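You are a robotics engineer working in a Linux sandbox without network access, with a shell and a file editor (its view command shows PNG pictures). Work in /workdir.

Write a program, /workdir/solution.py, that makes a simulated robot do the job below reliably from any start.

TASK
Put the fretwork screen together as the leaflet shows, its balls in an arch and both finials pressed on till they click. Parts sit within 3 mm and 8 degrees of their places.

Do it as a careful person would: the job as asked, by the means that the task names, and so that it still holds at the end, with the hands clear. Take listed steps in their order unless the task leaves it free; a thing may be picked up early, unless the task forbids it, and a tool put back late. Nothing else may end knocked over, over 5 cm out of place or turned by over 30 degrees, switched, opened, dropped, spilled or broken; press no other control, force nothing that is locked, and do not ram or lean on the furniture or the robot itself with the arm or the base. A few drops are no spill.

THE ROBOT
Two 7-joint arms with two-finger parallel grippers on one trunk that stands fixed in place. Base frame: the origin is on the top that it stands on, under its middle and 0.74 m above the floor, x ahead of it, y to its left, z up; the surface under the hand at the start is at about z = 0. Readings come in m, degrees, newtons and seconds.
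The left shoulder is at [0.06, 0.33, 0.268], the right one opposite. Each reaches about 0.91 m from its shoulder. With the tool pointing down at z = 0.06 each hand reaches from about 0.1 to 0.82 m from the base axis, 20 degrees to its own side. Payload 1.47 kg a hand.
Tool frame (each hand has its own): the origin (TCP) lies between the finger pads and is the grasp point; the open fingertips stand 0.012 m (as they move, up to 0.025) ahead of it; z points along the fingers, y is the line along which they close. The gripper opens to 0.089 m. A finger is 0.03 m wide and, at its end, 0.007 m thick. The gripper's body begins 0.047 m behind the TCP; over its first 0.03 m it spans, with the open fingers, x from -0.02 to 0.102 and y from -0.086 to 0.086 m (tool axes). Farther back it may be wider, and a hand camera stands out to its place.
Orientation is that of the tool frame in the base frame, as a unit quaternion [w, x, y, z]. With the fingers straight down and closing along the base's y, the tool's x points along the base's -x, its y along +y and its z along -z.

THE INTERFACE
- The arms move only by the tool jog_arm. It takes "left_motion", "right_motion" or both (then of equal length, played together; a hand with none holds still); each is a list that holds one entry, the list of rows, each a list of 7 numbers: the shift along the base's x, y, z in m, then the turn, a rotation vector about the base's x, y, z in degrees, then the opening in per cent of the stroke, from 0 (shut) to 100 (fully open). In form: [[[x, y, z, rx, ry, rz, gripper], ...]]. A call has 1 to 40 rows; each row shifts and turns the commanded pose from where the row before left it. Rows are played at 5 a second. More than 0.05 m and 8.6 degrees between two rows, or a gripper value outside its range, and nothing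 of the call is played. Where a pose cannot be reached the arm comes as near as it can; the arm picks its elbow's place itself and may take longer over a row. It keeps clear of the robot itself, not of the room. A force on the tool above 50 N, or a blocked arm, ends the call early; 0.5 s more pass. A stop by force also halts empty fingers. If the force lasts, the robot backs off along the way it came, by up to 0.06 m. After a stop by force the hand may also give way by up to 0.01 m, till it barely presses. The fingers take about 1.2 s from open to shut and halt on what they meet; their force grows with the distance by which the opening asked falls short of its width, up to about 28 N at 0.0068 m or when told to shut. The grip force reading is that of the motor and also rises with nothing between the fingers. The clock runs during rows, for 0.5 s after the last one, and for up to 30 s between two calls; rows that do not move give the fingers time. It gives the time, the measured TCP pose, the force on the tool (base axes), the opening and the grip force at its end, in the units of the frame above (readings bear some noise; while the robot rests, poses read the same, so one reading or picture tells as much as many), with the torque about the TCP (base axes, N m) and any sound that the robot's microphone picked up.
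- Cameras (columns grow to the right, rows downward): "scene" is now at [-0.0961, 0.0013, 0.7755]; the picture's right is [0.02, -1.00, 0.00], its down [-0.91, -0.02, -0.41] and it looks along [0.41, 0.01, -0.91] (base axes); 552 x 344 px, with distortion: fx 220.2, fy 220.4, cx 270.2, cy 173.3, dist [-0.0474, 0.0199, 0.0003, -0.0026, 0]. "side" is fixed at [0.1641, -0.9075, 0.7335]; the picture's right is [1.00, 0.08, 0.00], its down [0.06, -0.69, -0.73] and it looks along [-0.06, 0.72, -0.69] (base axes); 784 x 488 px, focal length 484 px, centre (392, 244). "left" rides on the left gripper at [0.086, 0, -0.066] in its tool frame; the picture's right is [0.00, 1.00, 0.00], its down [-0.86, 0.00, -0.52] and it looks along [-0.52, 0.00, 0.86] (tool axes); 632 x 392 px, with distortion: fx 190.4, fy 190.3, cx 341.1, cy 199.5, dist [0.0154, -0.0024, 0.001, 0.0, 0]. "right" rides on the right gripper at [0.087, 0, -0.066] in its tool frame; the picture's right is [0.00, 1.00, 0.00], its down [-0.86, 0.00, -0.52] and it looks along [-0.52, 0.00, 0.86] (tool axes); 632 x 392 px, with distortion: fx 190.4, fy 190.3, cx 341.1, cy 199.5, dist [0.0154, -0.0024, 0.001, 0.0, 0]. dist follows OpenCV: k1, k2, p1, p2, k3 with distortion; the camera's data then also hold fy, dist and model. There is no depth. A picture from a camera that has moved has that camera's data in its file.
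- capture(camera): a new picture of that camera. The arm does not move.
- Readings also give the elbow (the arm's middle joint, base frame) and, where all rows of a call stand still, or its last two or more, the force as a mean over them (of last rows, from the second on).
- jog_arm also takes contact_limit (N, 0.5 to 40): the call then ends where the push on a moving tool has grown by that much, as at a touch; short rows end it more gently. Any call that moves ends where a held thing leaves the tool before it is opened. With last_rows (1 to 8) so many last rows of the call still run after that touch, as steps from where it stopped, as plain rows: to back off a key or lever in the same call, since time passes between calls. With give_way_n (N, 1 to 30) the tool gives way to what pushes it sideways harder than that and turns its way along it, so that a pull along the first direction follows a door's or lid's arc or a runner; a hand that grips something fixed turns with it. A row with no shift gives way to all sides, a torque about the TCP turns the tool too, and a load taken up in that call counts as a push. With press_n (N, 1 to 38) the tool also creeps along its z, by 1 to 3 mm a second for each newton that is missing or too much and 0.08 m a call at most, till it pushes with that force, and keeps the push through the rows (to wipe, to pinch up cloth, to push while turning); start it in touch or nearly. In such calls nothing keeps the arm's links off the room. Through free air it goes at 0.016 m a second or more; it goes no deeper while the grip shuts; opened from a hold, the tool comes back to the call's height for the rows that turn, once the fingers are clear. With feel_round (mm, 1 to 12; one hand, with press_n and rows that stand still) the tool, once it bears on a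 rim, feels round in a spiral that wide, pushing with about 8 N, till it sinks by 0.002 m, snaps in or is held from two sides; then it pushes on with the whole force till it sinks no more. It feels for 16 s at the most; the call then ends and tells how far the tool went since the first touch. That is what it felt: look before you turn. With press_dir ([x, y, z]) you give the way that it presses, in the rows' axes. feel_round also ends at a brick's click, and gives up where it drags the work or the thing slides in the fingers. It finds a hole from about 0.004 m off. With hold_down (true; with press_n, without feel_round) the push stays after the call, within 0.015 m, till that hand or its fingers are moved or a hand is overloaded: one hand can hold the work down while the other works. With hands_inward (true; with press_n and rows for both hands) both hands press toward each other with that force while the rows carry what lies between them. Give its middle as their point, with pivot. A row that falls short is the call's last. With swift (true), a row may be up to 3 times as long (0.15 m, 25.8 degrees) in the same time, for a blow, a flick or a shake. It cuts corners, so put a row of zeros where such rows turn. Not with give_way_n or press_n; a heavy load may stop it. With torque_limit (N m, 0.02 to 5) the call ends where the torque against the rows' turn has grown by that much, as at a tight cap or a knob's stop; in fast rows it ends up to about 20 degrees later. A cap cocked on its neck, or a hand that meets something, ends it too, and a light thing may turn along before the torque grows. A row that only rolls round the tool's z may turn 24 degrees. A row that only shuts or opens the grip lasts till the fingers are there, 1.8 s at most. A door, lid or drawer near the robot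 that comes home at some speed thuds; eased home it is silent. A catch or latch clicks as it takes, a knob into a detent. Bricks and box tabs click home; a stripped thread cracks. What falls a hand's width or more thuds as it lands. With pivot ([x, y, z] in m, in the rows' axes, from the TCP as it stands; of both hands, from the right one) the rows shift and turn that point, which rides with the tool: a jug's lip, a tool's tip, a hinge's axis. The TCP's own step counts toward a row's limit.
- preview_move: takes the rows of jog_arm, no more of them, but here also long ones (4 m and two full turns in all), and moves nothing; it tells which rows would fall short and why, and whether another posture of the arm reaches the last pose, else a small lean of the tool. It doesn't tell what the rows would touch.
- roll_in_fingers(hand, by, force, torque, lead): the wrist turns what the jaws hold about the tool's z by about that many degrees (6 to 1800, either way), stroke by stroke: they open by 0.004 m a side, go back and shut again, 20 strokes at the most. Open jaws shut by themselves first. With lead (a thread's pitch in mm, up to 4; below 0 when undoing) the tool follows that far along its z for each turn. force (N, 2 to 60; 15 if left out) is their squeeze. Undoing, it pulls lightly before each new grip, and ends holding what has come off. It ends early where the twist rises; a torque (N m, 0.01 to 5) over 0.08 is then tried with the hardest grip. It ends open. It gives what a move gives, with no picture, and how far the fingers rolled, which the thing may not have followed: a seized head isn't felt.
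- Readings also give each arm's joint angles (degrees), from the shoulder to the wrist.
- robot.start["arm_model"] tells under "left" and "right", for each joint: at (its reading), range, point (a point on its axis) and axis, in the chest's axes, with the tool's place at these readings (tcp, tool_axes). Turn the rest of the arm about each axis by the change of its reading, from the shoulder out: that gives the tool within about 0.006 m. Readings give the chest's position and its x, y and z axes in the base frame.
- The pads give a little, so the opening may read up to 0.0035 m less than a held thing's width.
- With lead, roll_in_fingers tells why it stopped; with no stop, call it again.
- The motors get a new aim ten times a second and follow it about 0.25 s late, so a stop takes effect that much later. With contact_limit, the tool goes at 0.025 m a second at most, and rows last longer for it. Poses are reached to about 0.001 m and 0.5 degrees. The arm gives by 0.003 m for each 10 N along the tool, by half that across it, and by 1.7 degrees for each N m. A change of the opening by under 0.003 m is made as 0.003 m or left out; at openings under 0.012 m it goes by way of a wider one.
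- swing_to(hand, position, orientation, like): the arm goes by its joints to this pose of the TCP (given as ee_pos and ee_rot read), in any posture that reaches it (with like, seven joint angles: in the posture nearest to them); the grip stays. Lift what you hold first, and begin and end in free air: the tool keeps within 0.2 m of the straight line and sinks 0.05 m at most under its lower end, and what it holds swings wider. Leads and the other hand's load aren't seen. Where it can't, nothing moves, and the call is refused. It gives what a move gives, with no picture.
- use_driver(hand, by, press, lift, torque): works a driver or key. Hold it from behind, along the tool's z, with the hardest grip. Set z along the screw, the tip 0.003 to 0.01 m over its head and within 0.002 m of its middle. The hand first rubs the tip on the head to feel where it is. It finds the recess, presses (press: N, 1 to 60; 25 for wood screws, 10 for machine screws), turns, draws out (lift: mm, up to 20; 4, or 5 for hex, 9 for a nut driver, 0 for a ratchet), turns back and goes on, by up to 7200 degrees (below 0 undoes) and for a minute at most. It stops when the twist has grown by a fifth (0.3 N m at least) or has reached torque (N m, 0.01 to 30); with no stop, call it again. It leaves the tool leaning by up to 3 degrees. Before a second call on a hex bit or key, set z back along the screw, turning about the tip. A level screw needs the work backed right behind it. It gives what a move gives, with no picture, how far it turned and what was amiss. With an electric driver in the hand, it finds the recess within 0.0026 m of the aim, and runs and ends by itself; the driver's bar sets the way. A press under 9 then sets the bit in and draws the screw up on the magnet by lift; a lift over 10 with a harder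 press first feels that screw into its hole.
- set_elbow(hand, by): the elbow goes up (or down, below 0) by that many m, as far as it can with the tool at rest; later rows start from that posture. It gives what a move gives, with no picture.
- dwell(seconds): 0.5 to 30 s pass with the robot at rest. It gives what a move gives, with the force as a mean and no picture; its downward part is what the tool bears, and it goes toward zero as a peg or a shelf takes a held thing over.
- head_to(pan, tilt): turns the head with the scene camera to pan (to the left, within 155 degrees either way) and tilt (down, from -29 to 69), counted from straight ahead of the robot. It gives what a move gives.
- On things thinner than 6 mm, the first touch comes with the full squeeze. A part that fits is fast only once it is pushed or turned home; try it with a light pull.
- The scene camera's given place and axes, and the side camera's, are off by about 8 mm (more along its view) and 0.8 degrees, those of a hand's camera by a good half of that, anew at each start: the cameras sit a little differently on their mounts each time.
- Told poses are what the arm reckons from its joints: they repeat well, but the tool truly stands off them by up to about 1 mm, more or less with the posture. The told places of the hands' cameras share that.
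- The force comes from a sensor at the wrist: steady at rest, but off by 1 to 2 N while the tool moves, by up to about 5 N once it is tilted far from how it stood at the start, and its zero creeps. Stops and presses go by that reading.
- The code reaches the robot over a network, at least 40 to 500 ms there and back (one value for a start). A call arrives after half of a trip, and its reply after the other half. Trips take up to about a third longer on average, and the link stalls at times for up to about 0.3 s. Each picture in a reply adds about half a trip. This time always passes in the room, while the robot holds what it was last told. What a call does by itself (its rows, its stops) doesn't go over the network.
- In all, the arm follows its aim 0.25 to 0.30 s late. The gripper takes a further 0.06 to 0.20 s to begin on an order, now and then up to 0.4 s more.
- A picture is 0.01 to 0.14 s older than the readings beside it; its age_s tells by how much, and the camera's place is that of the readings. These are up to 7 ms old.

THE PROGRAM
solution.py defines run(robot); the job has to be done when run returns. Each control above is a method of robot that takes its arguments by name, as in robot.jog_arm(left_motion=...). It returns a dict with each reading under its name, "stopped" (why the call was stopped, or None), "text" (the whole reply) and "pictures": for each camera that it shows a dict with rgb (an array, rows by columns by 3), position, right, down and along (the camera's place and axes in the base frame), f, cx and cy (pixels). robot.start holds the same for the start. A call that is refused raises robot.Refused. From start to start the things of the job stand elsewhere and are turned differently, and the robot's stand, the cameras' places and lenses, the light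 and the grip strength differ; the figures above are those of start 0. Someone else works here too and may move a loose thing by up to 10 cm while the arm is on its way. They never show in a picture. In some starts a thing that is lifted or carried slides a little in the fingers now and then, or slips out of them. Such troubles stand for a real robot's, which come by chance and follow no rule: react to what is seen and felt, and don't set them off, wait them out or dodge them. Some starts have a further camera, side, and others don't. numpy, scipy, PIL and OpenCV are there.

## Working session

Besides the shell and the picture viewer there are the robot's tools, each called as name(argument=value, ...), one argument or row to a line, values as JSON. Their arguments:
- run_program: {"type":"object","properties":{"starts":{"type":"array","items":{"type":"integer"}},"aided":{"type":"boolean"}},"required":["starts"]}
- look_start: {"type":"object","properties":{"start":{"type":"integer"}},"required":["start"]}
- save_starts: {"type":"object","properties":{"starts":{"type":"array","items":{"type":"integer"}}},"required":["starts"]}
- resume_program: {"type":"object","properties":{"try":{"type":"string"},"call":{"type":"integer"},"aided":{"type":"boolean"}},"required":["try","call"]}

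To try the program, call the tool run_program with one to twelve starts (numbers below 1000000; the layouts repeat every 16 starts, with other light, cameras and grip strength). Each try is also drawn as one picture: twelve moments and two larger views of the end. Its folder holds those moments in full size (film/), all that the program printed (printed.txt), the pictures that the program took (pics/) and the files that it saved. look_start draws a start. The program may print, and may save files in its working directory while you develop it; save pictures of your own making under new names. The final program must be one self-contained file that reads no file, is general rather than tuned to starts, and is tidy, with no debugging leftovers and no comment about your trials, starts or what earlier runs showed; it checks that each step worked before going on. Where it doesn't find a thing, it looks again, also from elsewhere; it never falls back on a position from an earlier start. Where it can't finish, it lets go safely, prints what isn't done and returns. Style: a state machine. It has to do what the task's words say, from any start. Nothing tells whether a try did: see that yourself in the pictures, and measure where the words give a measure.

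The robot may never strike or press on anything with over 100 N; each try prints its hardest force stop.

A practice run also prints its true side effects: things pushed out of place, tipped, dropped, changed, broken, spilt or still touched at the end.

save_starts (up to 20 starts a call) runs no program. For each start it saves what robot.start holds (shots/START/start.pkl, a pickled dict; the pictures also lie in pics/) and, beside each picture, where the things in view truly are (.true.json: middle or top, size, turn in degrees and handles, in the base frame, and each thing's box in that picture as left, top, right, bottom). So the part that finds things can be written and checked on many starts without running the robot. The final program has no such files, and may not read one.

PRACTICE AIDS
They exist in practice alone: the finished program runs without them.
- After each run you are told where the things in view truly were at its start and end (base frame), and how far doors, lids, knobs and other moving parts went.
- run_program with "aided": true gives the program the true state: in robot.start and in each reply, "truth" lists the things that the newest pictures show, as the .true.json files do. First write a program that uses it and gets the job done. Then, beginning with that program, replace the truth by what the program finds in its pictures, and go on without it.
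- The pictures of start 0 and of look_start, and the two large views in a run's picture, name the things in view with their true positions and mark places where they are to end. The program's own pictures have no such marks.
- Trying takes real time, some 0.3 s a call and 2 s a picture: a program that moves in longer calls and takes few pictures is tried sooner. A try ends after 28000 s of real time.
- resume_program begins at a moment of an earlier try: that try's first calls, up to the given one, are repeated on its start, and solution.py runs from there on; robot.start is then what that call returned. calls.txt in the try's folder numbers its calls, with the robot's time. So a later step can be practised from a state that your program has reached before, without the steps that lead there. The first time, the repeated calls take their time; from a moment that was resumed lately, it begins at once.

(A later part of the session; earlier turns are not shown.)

```bash
cd /workdir; cat src/50_hand.py; ls runs/036_start78
```

```text
# ----------------------------------------------------------------------------- the robot

REST = np.array([-12, -47, 0, 55, 0, 50, 0])
LINE_OF_SIGHT = 11      # degrees from the fingers' direction to the middle of the picture's free part
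GRUDGE = 120            # the cost of one failure


def rows_along(line):
    return [np.r_[b[:3, 3] - a[:3, 3], turn_between(a, b)] for a, b in zip(line, line[1:])]


def remounted(views, correction):
    """The views of a hand, given this correction to the told place of its camera."""
    for view in views:
        view.T = view.told @ correction
    return views


class Body:
    """The robot with its latest readings, its two hands and its head."""

    def __init__(self, robot, bench):
        self.robot, self.readings = robot, dict(robot.start)
        self.hands = [Hand(self, side, bench) for side in ('left', 'right')]
        self.whites = {}
        self.clicked = False    # whether a click has been heard since the last part was fetched

    def call(self, control, **arguments):
        reply = getattr(self.robot, control)(**arguments)
        self.readings.update(reply)
        self.clicked |= any(sound in str(reply.get('heard')) for sound in ('snap', 'click'))
        if reply.get('heard'):  # DEV
            print('   heard', reply['heard'])  # DEV
        return reply

    def view(self, camera, picture=None, T=None):
        picture = picture or self.robot.capture(camera=camera)['pictures'][camera]
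        view = View(picture, camera_pose(picture) if T is None else T, (8, 0.8) if T is None else (0.6, 0.1))
        view.hide(np.vstack([hand.spheres() for hand in self.hands]))
        known = self.whites.setdefault(camera, [])
        known.append(view.table_colour())
        view.balance(np.median([white for white, _ in sorted(known, key=lambda item: -item[1])[:len(known) // 2 + 1]], 0))
        return view


class Hand:
    """One arm with its gripper and camera."""

    def __init__(self, body, side, bench):
        self.body, self.side, self.bench = body, side, bench
        self.arm = Arm(side, body.readings)
        self.opening = STROKE
        self.part = None                # what it holds
        self.hold = np.eye(4)           # the pose of that part in the tool frame
        self.first_hold = np.eye(4)     # and that pose as it was gripped
        self.pinch = None               # where on the part the fingers are
        self.rail = None                # the bottom rail as this hand has measured it
        self.attempt = None             # the pose at which it is trying to work
        self.failures = []              # such poses at which it went wrong
        self.way_out = None             # in a tight spot: the pose to draw back to, and the opening to let go with
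        self.told_mount = inverse(self.T) @ camera_pose(body.readings['pictures'][side])
        self.correction = np.eye(4)     # from the camera's told place to its true one

    def reading(self, name):
        return np.array(self.body.readings[f'{self.side}_{name}'], float)

    @property
    def T(self):
        return pose(self.reading('ee_pos'), Rotation.from_quat(np.roll(self.reading('ee_rot'), -1)).as_matrix())

    @property
    def posture(self):
        return self.reading('joint angles')

    @property
    def gap(self):
        return float(self.reading('finger_gap'))

    @property
    def mount(self):
        return self.told_mount @ self.correction

    @property
    def load(self):
        return None if self.part is None else moved_spheres(self.hold, self.part.shape.spheres())

    @property
    def bend(self):
        """The side to which the wrist has to stay bent; an empty hand is free."""
        return 0 if self.part is None else np.sign(self.posture[5])

    @property
    def other(self):
        return next(hand for hand in self.body.hands if hand is not self)

    def spheres(self):
        centres, radii = self.arm.spheres(self.posture, gripper_spheres(self.gap))
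        return np.column_stack([centres[0], radii])

    def space(self):
        """Where the arm may go as it is, with what it holds."""
        tool = gripper_spheres(self.gap)
        tool = tool if self.part is None else np.vstack([tool, self.load])
        return Space(self.arm, tool, self.bench.solids(), self.other.spheres(), self.bend)

    def work_space(self, gap, without=(), extra=(), bend=0):
        """Where the bare arm may go with its fingers at a gap, once the other arm rests."""
        centres, radii = self.other.arm.spheres(REST * self.other.arm.signs, gripper_spheres(STROKE))
        return Space(self.arm, gripper_spheres(gap), self.bench.solids(without) + list(extra),
                     np.column_stack([centres[0], radii]), bend or self.bend)

    def grudge(self, T):
        """The cost of trying again much as before."""
        return GRUDGE * sum(distance(T, bad) < 0.03 and np.linalg.norm(turn_between(T, bad)) < 35 for bad in self.failures)

    # --- moving

    def motion(self, rows):
        """Rows of shifts and turns as the robot takes them, with the fingers left as they are."""
        opening = float(np.clip(100 * self.opening / STROKE, 0, 100))
        return {f'{self.side}_motion': [[[*map(float, row), opening] for row in rows]]}

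    def play(self, rows, **options):
        """Play rows of shifts and turns; returns why they were stopped, if they were."""
        for first in range(0, len(rows), 40):
            reply = self.body.call('jog_arm', **self.motion(rows[first:first + 40]), **options)
            if reply['stopped']:
                print('   stopped:', reply['stopped'], self.T[:3, 3].round(4), self.reading('wrist_force'))  # DEV
                return reply['stopped']
        return None

    def jog(self, *poses, pace=0.03, settle=0, **options):
        """Move along straight lines through the poses, by pace a row at the most and with a halt at each corner."""
        rows = []
        for leg in zip([self.T, *poses], poses):
            rows += [np.zeros(6)] * bool(rows) + rows_along(line_through(leg, pace, min(8.0, 280 * pace)))
        return self.play(rows + [np.zeros(6)] * settle, **options)

    def would_follow(self, poses):
        """Whether the controller, which keeps the robot clear of itself, would jog through the poses."""
        reply = self.body.robot.preview_move(**self.motion(rows_along(line_through([self.T, *poses], 0.1, 45))[:40]))
        print('   preview:', reply['text'][:200]) if 'short' in reply['text'] or len(self.body.robot.log) < 60 else None  # DEV
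        return f'{self.side} hand would fall short' not in reply

    def move(self, *poses, **options):
        """A jog through free air."""
        stop = self.jog(*poses, **options)
        if stop or distance(self.T, poses[-1]) > 0.008:
            raise Setback(f'the {self.side} hand did not get through: {stop or "it fell short"}')

    def grip(self, opening):
        if abs(opening - self.opening) > 0.001:
            self.opening = opening
            self.play([np.zeros(6)] * 2)

    def swing(self, posture, space):
        """Go to a posture by the joints, planning anew if the arm strays; False if there is no way."""
        for _ in range(3):
            for step in space.route(self.posture, posture) or ():
                T = self.arm.tool(step)
                try:
                    reply = self.body.call('swing_to', hand=self.side, position=T[:3, 3].tolist(), like=step.tolist(),
                                           orientation=np.roll(Rotation.from_matrix(T[:3, :3]).as_quat(), 1).tolist())
                except self.body.robot.Refused:
                    print('   swing refused', step.round())  # DEV
                    return False
                if reply['stopped']:
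                    raise Setback(f'the {self.side} arm was stopped: {reply["stopped"]}')
                if np.array_equal(step, posture):
                    return True
                if np.abs(self.posture - step).max() > 12:
                    break
            else:
                break
        return False

    def rest(self):
        posture = REST * self.arm.signs
        for _ in range(3):
            if np.abs(self.posture - posture).max() < 15 or self.swing(posture, self.space()):
                return
            self.back_off()
        raise Setback(f'no clear way for the {self.side} arm to its rest')

    def draw_back(self):
        """Leave a tight spot by the way out that was noted on the way in."""
        if self.way_out:
            (T, opening), self.way_out = self.way_out, None
            if opening:
                self.grip(opening)
            if self.jog(T, pace=0.008, settle=1):
                raise Setback(f'the {self.side} hand was stopped as it drew back')

    def back_off(self, length=0.05):
        """Leave a tight spot by the straight way that is clearest."""
        space, back = self.space(), -self.T[:3, 2]
        ways = [back, Z, unit(back + Z), *unit(ring(6) + Z), *ring(6)]
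        goals = [shifted(self.T, length * way) for way in ways]
        gaps = [space.tool_gaps(line_through([self.T, goal], 0.008)[1:]).mean() - 0.0005 * i
                + min(space.line_gap(self.posture, [self.T, goal], False), 0) for i, goal in enumerate(goals)]
        self.jog(goals[int(np.argmax(gaps))], pace=0.005, contact_limit=12)

    def jog_cost(self, poses, line, space, approach):
        """The cost for the arm of a jog through the poses and on along a line; infinite if
        the joints cannot do it, and None if something is in the way that a higher jog may miss."""
        travel = self.arm.follow(self.posture, line_through([self.T, *poses], 0.024, 12))[0]
        if not np.all(self.arm.slack(travel) > 3) or np.abs(np.diff(travel, axis=0)).max() > 25:
            return np.inf
        gaps = space.gaps(travel, False)
        if gaps.min() <= min(0.004, gaps[0] - 0.001):
            return None
        onward = self.arm.follow(travel[-1], line_through(line))[0]
        if not np.all(self.arm.slack(onward) > 3) or approach.gaps(onward, False).min() <= 0:
            return np.inf
        return 0.6 * space.effort(travel[1:], travel[:-1]).sum() + approach.strain(onward, approach.gaps(onward, False)).max()

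    def jog_way(self, line, space, approach):
        """The first clear jog to the start of a line that can then go on along it: (cost, poses) or None."""
        if np.linalg.norm(turn_between(self.T, line[0])) < 170:
            for poses in space.arches(self.T, line[0]):
                cost = self.jog_cost(poses, line, space, approach)
                if cost is not None:
                    return (cost, poses) if np.isfinite(cost) else None
        return None

    def jog_to(self, line, space, approach):
        """Jog to the start of a line, low down if there is a load; False if there is no way."""
        jog = self.jog_way(line, space, approach)
        if not jog:
            return False
        low = self.part and distance(self.T, line[0]) > 0.1 and space.low_way(self.T, line[0])
        ways = [low] if low and (self.jog_cost(low, line, space, approach) or np.inf) < jog[0] + 150 else []
        for poses in ways + [jog[1]]:
            if self.would_follow(poses):
                self.move(*poses, pace=0.045 if self.part is None else 0.03, settle=1)
                return True
        return False

    def go(self, choices, approach=None, patience=6):
        """Go to the start of the best of some lines of poses, given as (cost, line); returns its index.

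        approach is the space in which the line itself will be followed."""
        space, ways = self.space(), []
        approach = approach or space
        for tried, i in enumerate(np.argsort([cost for cost, _ in choices], kind='stable')[:60]):
            cost, line = choices[i]
            if len(ways) > 2 and (tried >= patience or cost + 40 > min(way[0] for way in ways)):
                break
            jog = self.jog_way(line, space, approach)
            if jog:
                ways.append((cost + jog[0], i, None))
            if not jog or jog[0] > 150:
                postures = approach.postures_for(line, self.posture) or approach.postures_for(line, REST * self.arm.signs)
                ways += [(cost + effort + (80 if self.part is None else 200), i, posture) for effort, posture in postures[:2]]
        for _, i, posture in sorted(ways, key=lambda way: way[0])[:8]:
            line = choices[i][1]
            if self.jog_to(line, space, approach) if posture is None else space.gaps(posture)[0] > 0 and self.swing(posture, space):
                if len(line) == 1 or (approach.line_gap(self.posture, line, False) > -0.003 and self.would_follow(line[1:])):
                    return i
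                self.failures.append(line[1])
        self.failures += [line[1] for _, line in choices if len(line) > 1]
        raise Setback(f'the {self.side} hand cannot get there')

    # --- looking

    def look(self):
        view = self.body.view(self.side, T=self.T @ self.mount)
        view.tool, view.told = self.T, self.T @ self.told_mount
        return view

    def steady_look(self):
        self.play([np.zeros(6)])
        return self.look()

    def viewpoint(self, target, reach, yaw, tilt):
        """The tool pose whose camera sees the target from a distance, tilted from straight down towards yaw."""
        R = tool_axes(yaw, tilt - LINE_OF_SIGHT)
        sight = np.sin(np.radians(tilt)) * heading(yaw) - np.cos(np.radians(tilt)) * Z
        return pose(target - reach * sight - R @ self.mount[:3, 3], R)

    def look_at(self, target, reach, yaw, tilt):
        """Take a picture of a point from as near the wished viewpoint as the arm gets with a free line of sight."""
        space = self.space()
        options = [(abs(a) + 3 * abs(b) + 400 * (r - 1), self.viewpoint(target, reach * r, yaw + a, tilt + b))
                   for a in range(-180, 180, 20) for b in (0, -15, 15) for r in (1, 1.2, 1.45)]
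        poses = np.array([T for _, T in options])
        eyes = (poses @ self.mount)[:, :3, 3]
        screens = [solid for solid in self.bench.screens() + COLUMNS if solid.distances(target) > 0.004]
        usable = (space.tool_gaps(poses) > 0.015) & ~hidden(target, eyes, screens)
        self.go([(3 * cost, [T]) for (cost, T), good in zip(options, usable) if good], patience=3)
        return self.steady_look()
calls.txt
film
film.png
log.pkl
out.txt
pics
printed.txt
solution.py
```

View /workdir/runs/036_start78/film.png

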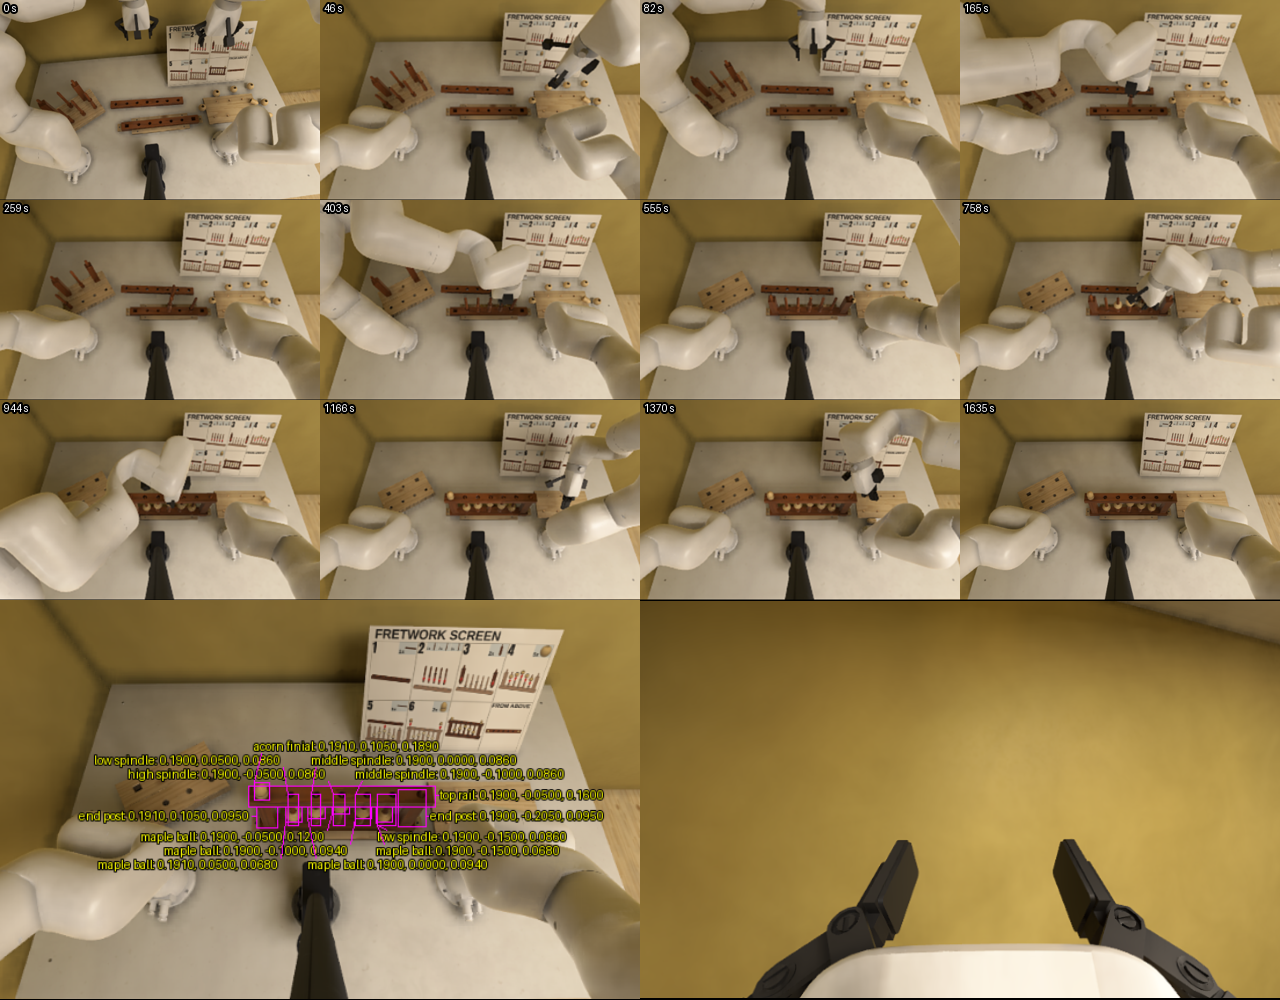

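```bash
cd /workdir; cat src/10_arm.py; cat dev/state.py
```

```text
# ----------------------------------------------------------------------------- the arms

STROKE = 0.0887
PALM = 0.047
UPPER_ARM = np.array([0.0525, 0, 0.293])
FOREARM = np.array([-0.0775, 0, 0.3425])
WRIST = np.array([-0.076, 0, 0.247])
HALF_TURN = np.diag([-1.0, -1.0, 1.0])
LINKS = [   # of the right arm, each in its joint's frame; the left arm is its mirror image
    np.vstack([(0, 0, -0.283, 0.08), beads([(0, 0, -0.25), (0, 0, -0.04)], 0.051, 0.03), beads([(0, -0.012, 0), (0, 0.03, 0)], 0.053)]),
    np.vstack([beads([(0, 0.086, 0), (0, 0.086, 0.105), (0, 0, 0.105)], 0.052), beads([(0, 0, 0.14), (0, 0, 0.22)], 0.048)]),
    beads([(0, 0, 0.25), (0.0525, -0.03, 0.293), (0.0525, 0.03, 0.293)], 0.05),
    beads([(0, -0.086, 0), (-0.0775, -0.078, 0.085), (-0.0775, 0, 0.085), (-0.0775, 0, 0.17)], 0.047),
    beads([(0, 0, -0.15), (0, -0.05, -0.07), (0, -0.05, 0), (0, 0.03, 0)], 0.042),
    beads([(-0.035, 0.005, 0), (-0.076, 0, 0), (-0.076, 0, 0.085)], 0.043)]
MAST = [rod((0, 0, -0.1), (0, 0, 0.02), 0.056), rod((0, 0, 0), (0, 0, 0.11), 0.036),
        slab((-0.1, -0.028, 0.09), (0.076, 0.028, 0.135)), rod((0, 0, 0.12), (-0.05, 0, 0.72), 0.03),
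        Solid(pose((-0.08, 0, 0.8)), radius=0.11)]
COLUMNS = [rod((0.076, y, 0.055), (0.076, y, top), radius)     # that carry the arms, as wide as the controller takes them
           for y in (-0.33, 0.33) for top, radius in ((0.07, 0.068), (0.268, 0.058))]


def finger_reach(gap):
    """How far the fingertips stand ahead of the TCP: they swing on links as they close."""
    return float(np.sqrt(0.055 ** 2 - (0.0355 - (STROKE - gap) / 2) ** 2) - 0.030)


def gripper_spheres(gap):
    """The gripper in the tool frame, with a margin that grows away from the fingertips."""
    tip, spheres = finger_reach(gap), []
    knuckle = [np.interp(gap, (0, 0.036, 0.053, STROKE), v) for v in ((0.044, 0.06, 0.067, 0.078), (-0.042, -0.047, -0.052, -0.067))]
    for s in (-1, 1):
        spheres += [(x, s * (gap / 2 + 0.0035), tip - back, 0.004)
                    for x in (-0.0115, -0.004, 0.004, 0.0115) for back in (0.0035, 0.011, 0.019, 0.028, 0.038)]
        spheres += [(x, s * (gap / 2 + 0.007), tip - back, 0.007) for x in (-0.004, 0.004) for back in (0.017, 0.027, 0.037)]
        spheres += [(0, s * y, z, 0.013) for y, z in np.linspace((gap / 2 + 0.011, tip - 0.047), knuckle, 4)]
        spheres += [(x, s * y, -0.06, 0.016) for x in (-0.012, 0.012) for y in (0.012, 0.037)]
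        spheres += [(0, s * 0.026, -0.082, 0.033), (0, s * 0.018, -0.108, 0.041), (0, s * 0.012, -0.14, 0.044),
                    (-0.044, s * 0.016, -0.094, 0.024), (-0.044, s * 0.016, -0.114, 0.024)]
    return np.array(spheres + [(0.092, 0, -0.078, 0.025), (0.068, 0, -0.098, 0.014), (0.05, 0, -0.11, 0.014)])


def axis_turns(axis, radians):
    c, s = np.cos(radians), np.sin(radians)
    o, i = np.zeros_like(c), np.ones_like(c)
    rows = [c, o, s, o, i, o, -s, o, c] if axis == 'y' else [c, -s, o, s, c, o, o, o, i]
    return np.stack(rows, -1).reshape(np.shape(radians) + (3, 3))


class Arm:
    """Kinematics and shape of one arm.  Postures are rows of seven joint angles."""

    def __init__(self, side, start):
        model = start['arm_model'][side]
        self.shoulder = np.array(start['chest position']) + model['point'][0]
        self.limits = np.array(model['range'], float)
        self.mirror = -1 if side == 'left' else 1
        self.signs = np.array([self.mirror, 1] * 3 + [self.mirror])
        self.links = [spheres * [1, self.mirror, 1, 1] for spheres in LINKS]
        self.link_of = np.concatenate([np.full(len(s), i) for i, s in enumerate(self.links)])

    def frames(self, postures):
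        """Origins and axes of the six links and the tool."""
        q = np.radians(np.atleast_2d(postures) * self.signs)
        axes = list(itertools.accumulate((axis_turns('zy'[i % 2], q[:, i]) for i in range(7)), np.matmul))
        shoulder = np.broadcast_to(self.shoulder, (len(q), 3))
        elbow = shoulder + axes[2] @ UPPER_ARM
        wrist = elbow + axes[3] @ FOREARM
        origins = [shoulder, shoulder, shoulder, elbow, wrist, wrist, wrist + axes[5] @ WRIST]
        return np.stack(origins, 1), np.stack(axes[:6] + [axes[6] @ HALF_TURN], 1)

    def tool(self, posture):
        origins, axes = self.frames(posture)
        return pose(origins[0, 6], axes[0, 6])

    def slack(self, postures):
        return np.minimum(postures - self.limits[:, 0], self.limits[:, 1] - postures).min(-1)

    def droop(self, postures):
        """How far the elbow is below the heights at which a swing ends in the posture asked for."""
        return np.maximum(self.shoulder[2] + 0.22 - self.frames(postures)[0][:, 3, 2], 0)

    def postures(self, T):
        """All postures that reach a pose, in closed form for a grid of last-joint angles."""
        q7 = np.radians(np.arange(-170, 171, 2.5))
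        R6 = T[:3, :3] @ HALF_TURN @ axis_turns('z', -q7)
        wrist = T[:3, 3] - self.shoulder - R6 @ WRIST
        upper, fore, found = np.linalg.norm(UPPER_ARM), np.linalg.norm(FOREARM), []
        with np.errstate(invalid='ignore'):
            q4 = (np.arccos(((wrist ** 2).sum(1) - upper ** 2 - fore ** 2) / (2 * upper * fore))
                  + np.arcsin(UPPER_ARM[0] / upper) - np.arcsin(FOREARM[0] / fore))
            seen6 = np.einsum('nji,nj->ni', R6, wrist)
            spread = np.arccos((axis_turns('y', -q4) @ UPPER_ARM + FOREARM)[:, 2] / np.hypot(seen6[:, 0], seen6[:, 2]))
        for bend, s in itertools.product((1, -1), repeat=2):
            q6 = np.arctan2(-seen6[:, 0], seen6[:, 2]) + bend * spread
            R5 = R6 @ axis_turns('y', -q6)
            seen5 = np.einsum('nji,nj->ni', R5, wrist)
            q5 = np.arctan2(seen5[:, 1], -seen5[:, 0])
            R3 = R5 @ axis_turns('z', -q5) @ axis_turns('y', -q4)
            found.append(np.column_stack([np.arctan2(s * R3[:, 1, 2], s * R3[:, 0, 2]), s * np.arccos(np.clip(R3[:, 2, 2], -1, 1)),
                                          np.arctan2(s * R3[:, 2, 1], -s * R3[:, 2, 0]), q4, q5, q6, q7]))
        q = (np.degrees(np.vstack(found)) * self.signs - self.limits[:, 0]) % 360 + self.limits[:, 0]
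        return q[self.slack(q) > 3]

    def follow(self, postures, line):
        """Postures along a line of poses when the joints move as little as they can, as in a jog.

        Returns (starts, poses, 7), with NaN where the line is lost."""
        q, path = np.array(np.atleast_2d(postures), float), []
        for T in line:
            for _ in range(3):
                origins, axes = self.frames(q)
                pivots = np.stack([axes[:, i, :, 1 if i % 2 else 2] for i in range(7)], 1) * self.signs[:, None]
                J = np.concatenate([np.cross(pivots, origins[:, 6:] - origins), pivots], 2)
                miss = np.hstack([T[:3, 3] - origins[:, 6], 0.5 * np.cross(axes[:, 6], T[:3, :3], axis=-2).sum(-1)])
                step = J @ np.linalg.solve(np.swapaxes(J, 1, 2) @ J + 1e-6 * np.eye(6), miss[..., None])
                q = q + np.degrees(np.clip(step[..., 0], -0.2, 0.2))
            path.append(np.where(np.abs(miss).max(1, keepdims=True) < 1e-3, q, np.nan))
        return np.stack(path, 1)

    def spheres(self, postures, tool):
        origins, axes = self.frames(postures)
        groups = self.links + [tool]
        centres = [origins[:, None, i] + s[:, :3] @ np.swapaxes(axes[:, i], 1, 2) for i, s in enumerate(groups)]
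        return np.concatenate(centres, 1), np.concatenate([s[:, 3] for s in groups])

    def own_gap(self, centres, radii):
        """Least gap between links of this arm that can meet."""
        link = np.r_[self.link_of, np.full(len(radii) - len(self.link_of), 6)]
        clear_of_wrist = np.arange(len(radii)) >= len(self.link_of) - 1
        pairs = ((link == 0, link >= 3), ((link == 1) | (link == 2), link >= 5), (link == 3, clear_of_wrist))
        return np.min([sphere_gap(centres[:, a], radii[a], centres[:, b], radii[b]) for a, b in pairs], 0)


def lazy_route(costs, is_clear, verdicts, tries=60):
    """The cheapest clear way from node 0 to node 1, or None; a leg is checked only where it would be used."""
    for (i, j), clear in verdicts.items():
        costs[i, j] *= clear
    for _ in range(tries):
        reach, before = dijkstra(costs, indices=0, return_predecessors=True)
        if not np.isfinite(reach[1]):
            break
        way = [1]
        while way[0]:
            way.insert(0, before[way[0]])
        for i, j in zip(way, way[1:]):
            if (i, j) not in verdicts:
                verdicts[i, j] = verdicts[j, i] = is_clear(i, j)
            if not verdicts[i, j]:
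                costs[i, j] = costs[j, i] = 0
                break
        else:
            return way
    return None


class Space:
    """Where one arm may go, given its tool's shape, the obstacles and the other arm.

    bend: the side to which the wrist has to stay bent, since a swing with a load cannot take it across."""
    LINK_MARGIN = 0.006
    TRAVEL_MARGIN = 0.012
    WEIGHTS = np.array([1.0, 1.0, 1.0, 1.0, 0.7, 0.7, 0.5])

    def __init__(self, arm, tool, solids, other, bend):
        self.arm, self.tool, self.solids, self.other, self.bend = arm, tool, solids, other, bend
        self.random = np.random.default_rng(0)

    def tool_gaps(self, poses):
        poses = np.asarray(poses)
        centres = self.tool[:, :3] @ np.swapaxes(poses[:, :3, :3], 1, 2) + poses[:, None, :3, 3]
        return clearance(centres, self.tool[:, 3], self.solids + COLUMNS)

    def gaps(self, postures, with_tool=True):
        """Clearance of each posture; that of the tool from the room may be left out."""
        centres, radii = self.arm.spheres(postures, self.tool)
        moving = slice(len(self.arm.links[0]), len(radii) if with_tool else len(self.arm.link_of))
        grown = radii + self.LINK_MARGIN * (np.arange(len(radii)) < len(self.arm.link_of))
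        gaps = np.minimum(clearance(centres[:, moving], grown[moving], self.solids), self.arm.own_gap(centres, radii) - self.LINK_MARGIN)
        if self.bend:
            gaps = np.minimum(gaps, 0.002 * (self.bend * np.atleast_2d(postures)[:, 5] - 22))
        low, high = centres.min((0, 1)) - 0.16, centres.max((0, 1)) + 0.16
        near = self.other[np.all((self.other[:, :3] > low) & (self.other[:, :3] < high), 1)]
        if len(near):
            gaps = np.minimum(gaps, sphere_gap(centres, grown, near[:, :3], near[:, 3]) - self.LINK_MARGIN)
        return gaps

    def effort(self, a, b):
        return np.linalg.norm((a - b) * self.WEIGHTS, axis=-1)

    def line_gap(self, posture, poses, with_tool=True):
        """Clearance of a jog through the poses; below zero too if a joint would run out."""
        path = self.arm.follow(posture, line_through(poses))[0]
        if not np.all(self.arm.slack(path) > 1):
            return -1.0
        return float(self.gaps(path, with_tool).min())

    def postures_for(self, poses, near):
        """Postures for the first pose from which a jog leads through the others, and their costs."""
        line = line_through(poses[::-1], 0.025, 10)
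        ends = self.arm.postures(line[0])
        if len(ends):
            gaps = self.gaps(ends, False)
            ends = ends[gaps > 0]
            ends = ends[np.argsort(self.strain(ends, gaps[gaps > 0]) + self.effort(ends, near))[:60:4]]
        if len(ends):
            paths = self.arm.follow(ends, line)
            paths = paths[np.all(self.arm.slack(paths) > 3, 1)]
            if len(paths):
                flat = paths.reshape(-1, 7)
                gaps = self.gaps(flat, False)
                strain = np.where(gaps > 0, self.strain(flat, gaps), np.inf).reshape(len(paths), -1).max(1)
                costs = strain + self.effort(paths[:, -1], near)
                return [(costs[i], paths[i, -1]) for i in np.argsort(costs) if np.isfinite(costs[i])]
        return []

    def strain(self, postures, gaps):
        """What speaks against a posture, in degrees of joint travel that it is worth to avoid it."""
        if not len(postures):
            return np.zeros(0)
        return (6000 * np.maximum(0.025 - gaps, 0) + 4 * np.maximum(15 - self.arm.slack(postures), 0)
                + 1500 * self.arm.droop(postures) + 4 * np.maximum(45 - postures[:, 3], 0))

    def tool_is_clear(self, poses, ends):
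        """Whether the tool has room at each pose; margins shrink towards the ends of its way."""
        need = [gap - 0.001 + 0.15 * np.linalg.norm(poses[:, :3, 3] - T[:3, 3], axis=1) for T, gap in ends]
        return self.tool_gaps(poses) >= np.minimum(np.min(need, 0), self.TRAVEL_MARGIN)

    def arches(self, here, there):
        """Clear ways for the tool, as poses to pass: straight if it can, then higher and higher."""
        ends = list(zip((here, there), self.tool_gaps([here, there])))
        for lift, bulge in ((None, 0), (0, 0), (0.04, 0), (0.09, 0), (0.15, 0), (0.04, 0.08), (0.15, 0.08), (0.23, 0.04)):
            via = []
            if lift is not None:
                via = [shifted(T, Z * (max(here[2, 3], there[2, 3]) + lift - T[2, 3])) for T in (here, there)]
                via.insert(1, shifted(between(*via, 0.5), X * bulge))
            if self.tool_is_clear(line_through([here, *via, there], 0.012, 6), ends).all():
                yield via + [there]

    def low_way(self, here, there):
        """A way that takes a load round things rather than high over them, or None."""
        ends = list(zip((here, there), self.tool_gaps([here, there])))
        low, high = sorted((here[2, 3], there[2, 3]))
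        nodes = np.array([shifted(T, aside + Z * (height - T[2, 3])) for T in (here, there) for height in (low + 0.03, high, high + 0.09)
                          for aside in (0 * X, *(0.07 * ring(12)), *(0.14 * ring(12)))])
        nodes = np.concatenate([[here, there], nodes[self.tool_is_clear(nodes, ends)]])
        places, rises = nodes[:, :3, 3], nodes[:, 2, 3] - low
        costs = np.linalg.norm(places[:, None] - places, axis=-1) * (1 + 8 * (rises[:, None] + rises)) + 0.05
        way = lazy_route(costs, lambda i, j: self.tool_is_clear(line_through(nodes[[i, j]], 0.012, 6), ends).all(), {}, 400)
        return way and list(nodes[way[1:]])

    def margins(self, postures, ends):
        """The clearance that postures need on a route; it shrinks towards the route's ends."""
        return np.minimum(np.min([gap - 0.001 + 0.0004 * self.effort(postures, end) for end, gap in ends], 0), self.TRAVEL_MARGIN)

    def swing_is_clear(self, a, b, ends):
        """Whether the joints can go straight from a to b."""
        path = np.linspace(a, b, int(np.abs(b - a).sum() / 5) + 3)
        return all(np.all(self.gaps(postures) >= self.margins(postures, ends)) for postures in (path[2::5], path))

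    def retreats(self, posture):
        """Postures on the straight ways of the tool up and back from one."""
        T = self.arm.tool(posture)
        return np.vstack([self.arm.follow(posture, line_through([T, shifted(T, 0.24 * way)], 0.03))[0, 2::2]
                          for way in (Z, -T[:3, 2], unit(Z + X))])

    def route(self, start, goal):
        """Postures to swing through, found on a roadmap that grows as needed."""
        nodes, verdicts = np.array([start, goal], float), {}
        ends = list(zip(nodes, self.gaps(nodes)))
        for spread in (0, 12, 25, 45, 70):
            if spread:
                more = start + self.random.uniform(0, 1, (80, 1)) * (goal - start) + self.random.normal(0, spread, (80, 7))
                more = more[self.arm.droop(more) == 0]
                more = np.vstack([more, self.retreats(start), self.retreats(goal)]) if spread == 12 else more
                more = more[self.arm.slack(more) > 4]
                nodes = np.vstack([nodes, more[self.gaps(more) > self.margins(more, ends)]]) if len(more) else nodes
            way = lazy_route(self.effort(nodes[:, None], nodes[None]) + 25,
                             lambda i, j: self.swing_is_clear(nodes[i], nodes[j], ends), verdicts)
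            if way:
                return [q for i, j in zip(way, way[1:]) for q in self.gentle_steps(nodes[i], nodes[j])]
        return None

    def gentle_steps(self, a, b):
        """Split a swing till the tool stays near the straight line and a load turns little, as the controller demands."""
        track, axes = (frames[:, 6] for frames in self.arm.frames(np.linspace(a, b, 12)))
        stray = np.linalg.norm(track - np.linspace(track[0], track[-1], 12), axis=1).max()
        twist = np.linalg.norm(turn_between(axes[:-1], axes[1:]), axis=1).sum() if self.bend else 0
        if stray < 0.14 and twist < 120 and track[:, 2].min() > min(track[0, 2], track[-1, 2]) - 0.035:
            return [b]
        return self.gentle_steps(a, (a + b) / 2) + self.gentle_steps((a + b) / 2, b)
from data import *
import os,io,contextlib
def surveyed(S,run,fresh=False):
    """job with the bench as the survey of this run leaves it"""
    d='/workdir/runs/'+run; log=loadlog(d); cache='/workdir/tmp/sv_%s.pkl'%run
    class R(Fake):
        def note(s,*a): pass
    job=S.Job(R(log)); B=job.bench
    if fresh or not os.path.exists(cache):
        b,head,views,truth=survey_views(S,d); rail=coarse_rail(S,head)
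        f=S.Fit(S.SHAPES['bottom rail'],S.plank_poses(views[:4],'red',S.SHAPES['bottom rail'].high,1,near=rail[:3,3],radius=.032)[0][1],views[:4],(8,8,.3,.1,.1,3),.012)
        T=f.T@S.flat_pose(0,0,0,180*(f.T[1,0]<0)); B.put('bottom rail',T); B.put('jig',T); B.edges=[(e,w,0) for e,w in S.table_edges(views)]
        B.put('leaflet',S.leaflet_pose([head])); B.put('leaflet',S.leaflet_pose(views,B.of_kind('leaflet')[0].T[:2,3],(.045,.04),.003))
        with contextlib.redirect_stdout(io.StringIO()): B.review(views)
        pickle.dump(([(t.kind,t.T) for t in B.things],B.edges),open(cache,'wb')); job.views=views
    things,B.edges=pickle.load(open(cache,'rb')); B.things=[S.Thing(*t) for t in things]; B.surveyed=True
    for h in job.body.hands: h.rail=B.rail.T
    return job
def build_up(S,job,step):
    B=job.bench
    for seat in B.seats:
        if seat.step<step:
            p=B.loose(seat.kind)[0]; p.T=B.rail.T@seat.place; p.seat=seat; seat.part=p; seat.home=True
def at(S,run,call):
    """job with the bench and readings as at the last 'choose' before this call"""
    log=loadlog('/workdir/runs/'+run)
    class R(Fake):
        def note(s,*a): pass
        def preview_move(s,**k): return {'text':''}
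    job=S.Job(R(log)); B=job.bench; n=0; note=None; truth={}
    for name,kw,r in log[1:]:
        if name=='note':
            if kw[0]=='correction': job.body.hands[kw[1]=='right'].correction=kw[2]
            if kw[0]=='bench' and sum(k[0] in S.PART_KINDS for k in kw[1])==15: note=kw
            continue
        n+=1
        if n>call: break
        if isinstance(r,dict): job.body.readings.update({k:v for k,v in r.items() if k!='pictures'})
    B.things=[]; B.edges=note[2]; B.surveyed=True
    for kind,T,seat in note[1]:
        t=S.Thing(kind,T); B.things.append(t)
        if seat is not None: t.seat=B.seats[seat]; t.seat.part=t; t.seat.home=True
    for h in job.body.hands: h.rail=B.rail.T
    return job
def views_at(S,run,calls):
    """the hand views of these calls"""
    log=loadlog('/workdir/runs/'+run); b=S.Body(Fake(log),S.Bench()); n=0; out=[]
    for c in ('scene','left','right'): b.view(c,b.robot.start['pictures'][c])
    for name,kw,r in log[1:]:
        if name=='note':
            if kw[0]=='correction': h=b.hands[kw[1]=='right']; h.correction=kw[2]; h.wobble=(.6,.1)
            continue
        n+=1
        if n>max(calls): break
        if isinstance(r,str): continue
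        if name=='capture':
            c=kw['camera']
            if c!='scene' and (n in calls or n<45):
                pic=unpack(r)['pictures'][c]; b.robot.capture=lambda camera,pic=pic:{'pictures':{camera:pic}}; v=b.hands[c=='right'].look(); v.truth=r.get('truth',[])
                if n in calls: out.append(v)
        else: b.readings.update(r)
    return out
```

```bash
cd /workdir; grep -nE 'LETGO|Setback|take |shove|aside|== (fetch|place|press)' runs/036_start90/out.txt | sed -n '52,90p' | cut -c1-190; cat dev/crop.py | head -30
```

```text
281:   take ball right lean 15 pinch (0.035, 0.016) at [0.    0.    0.014] cost 205 opening 0.057 z [ 0.02  0.26 -0.96] yaw 90 q [ -26.  -49.  -58.  166.  -36.   67. -136.]
286:== place ('ball', -0.05) clock 879.2 cpu 104 call 488
298:== fetch ('ball', 0.1) clock 904.2 cpu 106 call 500
299:   take ball right lean 15 pinch (0.035, 0.016) at [ 0.    -0.     0.014] cost 238 opening 0.057 z [-0.16  0.19 -0.97] yaw 135 q [  57.  -34.  -95.  134.  -34.   63. -149.]
304:== place ('ball', 0.1) clock 926.0 cpu 107 call 511
306:Setback: the right hand did not get through: stopped in row 13 (right hand): the held thing left the tool; the commanded pose is now the measured one
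316:== fetch None clock 964.1 cpu 111 call 530
317:   take ball left lean 40 pinch (0.035, 0.016) at [0.    0.    0.018] cost 382 opening 0.041 z [ 0.06 -0.38 -0.92] yaw -171 q [  88.   38.  -32.  100.   51.   33. -146.]
322:== put_aside None clock 986.0 cpu 112 call 541
323:   aside ball [ 0.384 -0.287  0.01 ] -> [ 0.492 -0.054  0.011]
337:== fetch ('ball', -0.1) clock 1033.2 cpu 119 call 568
338:   take ball right lean 60 pinch (0.035, 0.016) at [0.    0.    0.014] cost 246 opening 0.057 z [ 0.05 -0.06 -1.  ] yaw 130 q [-11.  30.  52. 114. -37.  52. -69.]
343:== place ('ball', -0.1) clock 1055.2 cpu 119 call 579
355:== fetch ('ball', 0.1) clock 1078.3 cpu 121 call 591
356:   take ball right lean 15 pinch (0.035, 0.016) at [ 0.    -0.     0.014] cost 238 opening 0.057 z [-0.23  0.08 -0.97] yaw 165 q [-84. -16.  25. 157.  -3.  49. 136.]
361:== place ('ball', 0.1) clock 1103.2 cpu 122 call 603
373:== fetch ('top rail', 0.0) clock 1128.0 cpu 125 call 615
374:   take top rail right lean 0 pinch (0.036, 0.009) at [0.    0.    0.018] cost 54 opening 0.058 z [ 0.  0. -1.] yaw -90 q [-15.   5.  65. 140.  -8.  38. 146.]
378:== place ('top rail', 0.0) clock 1147.2 cpu 125 call 626
389:== fetch ('finial', 0.155) clock 1169.7 cpu 127 call 639
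390:   take finial right lean 90 pinch (0.026, 0.018) at [0.    0.    0.016] cost 245 opening 0.048 z [-0.09  0.02 -1.  ] yaw -16 q [  5.   9.  28. 132.  -1.  43.  50.]
393:== place ('finial', 0.155) clock 1189.2 cpu 127 call 650
403:== press ('finial', 0.155) clock 1208.3 cpu 127 call 662
415:== fetch ('finial', -0.155) clock 1228.7 cpu 128 call 676
416:   take finial right lean 90 pinch (0.026, 0.018) at [0.    0.    0.016] cost 266 opening 0.048 z [ 0.09  0.04 -1.  ] yaw 22 q [ -89.  -39.   46.  165.   44.   51. -102.]
419:== place ('finial', -0.155) clock 1249.1 cpu 129 call 687
420:   LETGO finial [ 0.203 -0.251  0.18 ]
422:Setback: the finial has left the fingers
430:Setback: there is no room to grip the finial
438:Setback: there is no room to grip the finial
446:Setback: there is no room to grip the finial
454:Setback: there is no room to grip the finial
462:Setback: there is no room to grip the finial
470:Setback: there is no room to grip the finial
478:Setback: there is no room to grip the finial
486:Setback: there is no room to grip the finial
499:Setback: there is no room to grip the finial
507:Setback: there is no room to grip the finial
520:Setback: there is no room to grip the finial
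"""crops round a point with the fitted outline: python3 crop.py RUN c0 c1 kind x y z"""
from state import *
S=build.load()
run,c0,c1,kind=sys.argv[1],int(sys.argv[2]),int(sys.argv[3]),sys.argv[4]; p=np.array(list(map(float,sys.argv[5:8])))
R=int(sys.argv[8]) if len(sys.argv)>8 else 40
vs=views_at(S,run,range(c0,c1+1)); ims=[]
for v in vs:
    px,ok=v.project(p[None])
    if not ok[0]: continue
    u,w=px[0].astype(int); im=np.pad(v.rgb[...,::-1],((R,R),(R,R),(0,0)))[w:w+2*R,u:u+2*R]
    ims.append(cv2.resize(im,(300,300),interpolation=cv2.INTER_CUBIC))
cv2.imwrite('/workdir/tmp/o.png',mont(ims,min(4,len(ims))))
```

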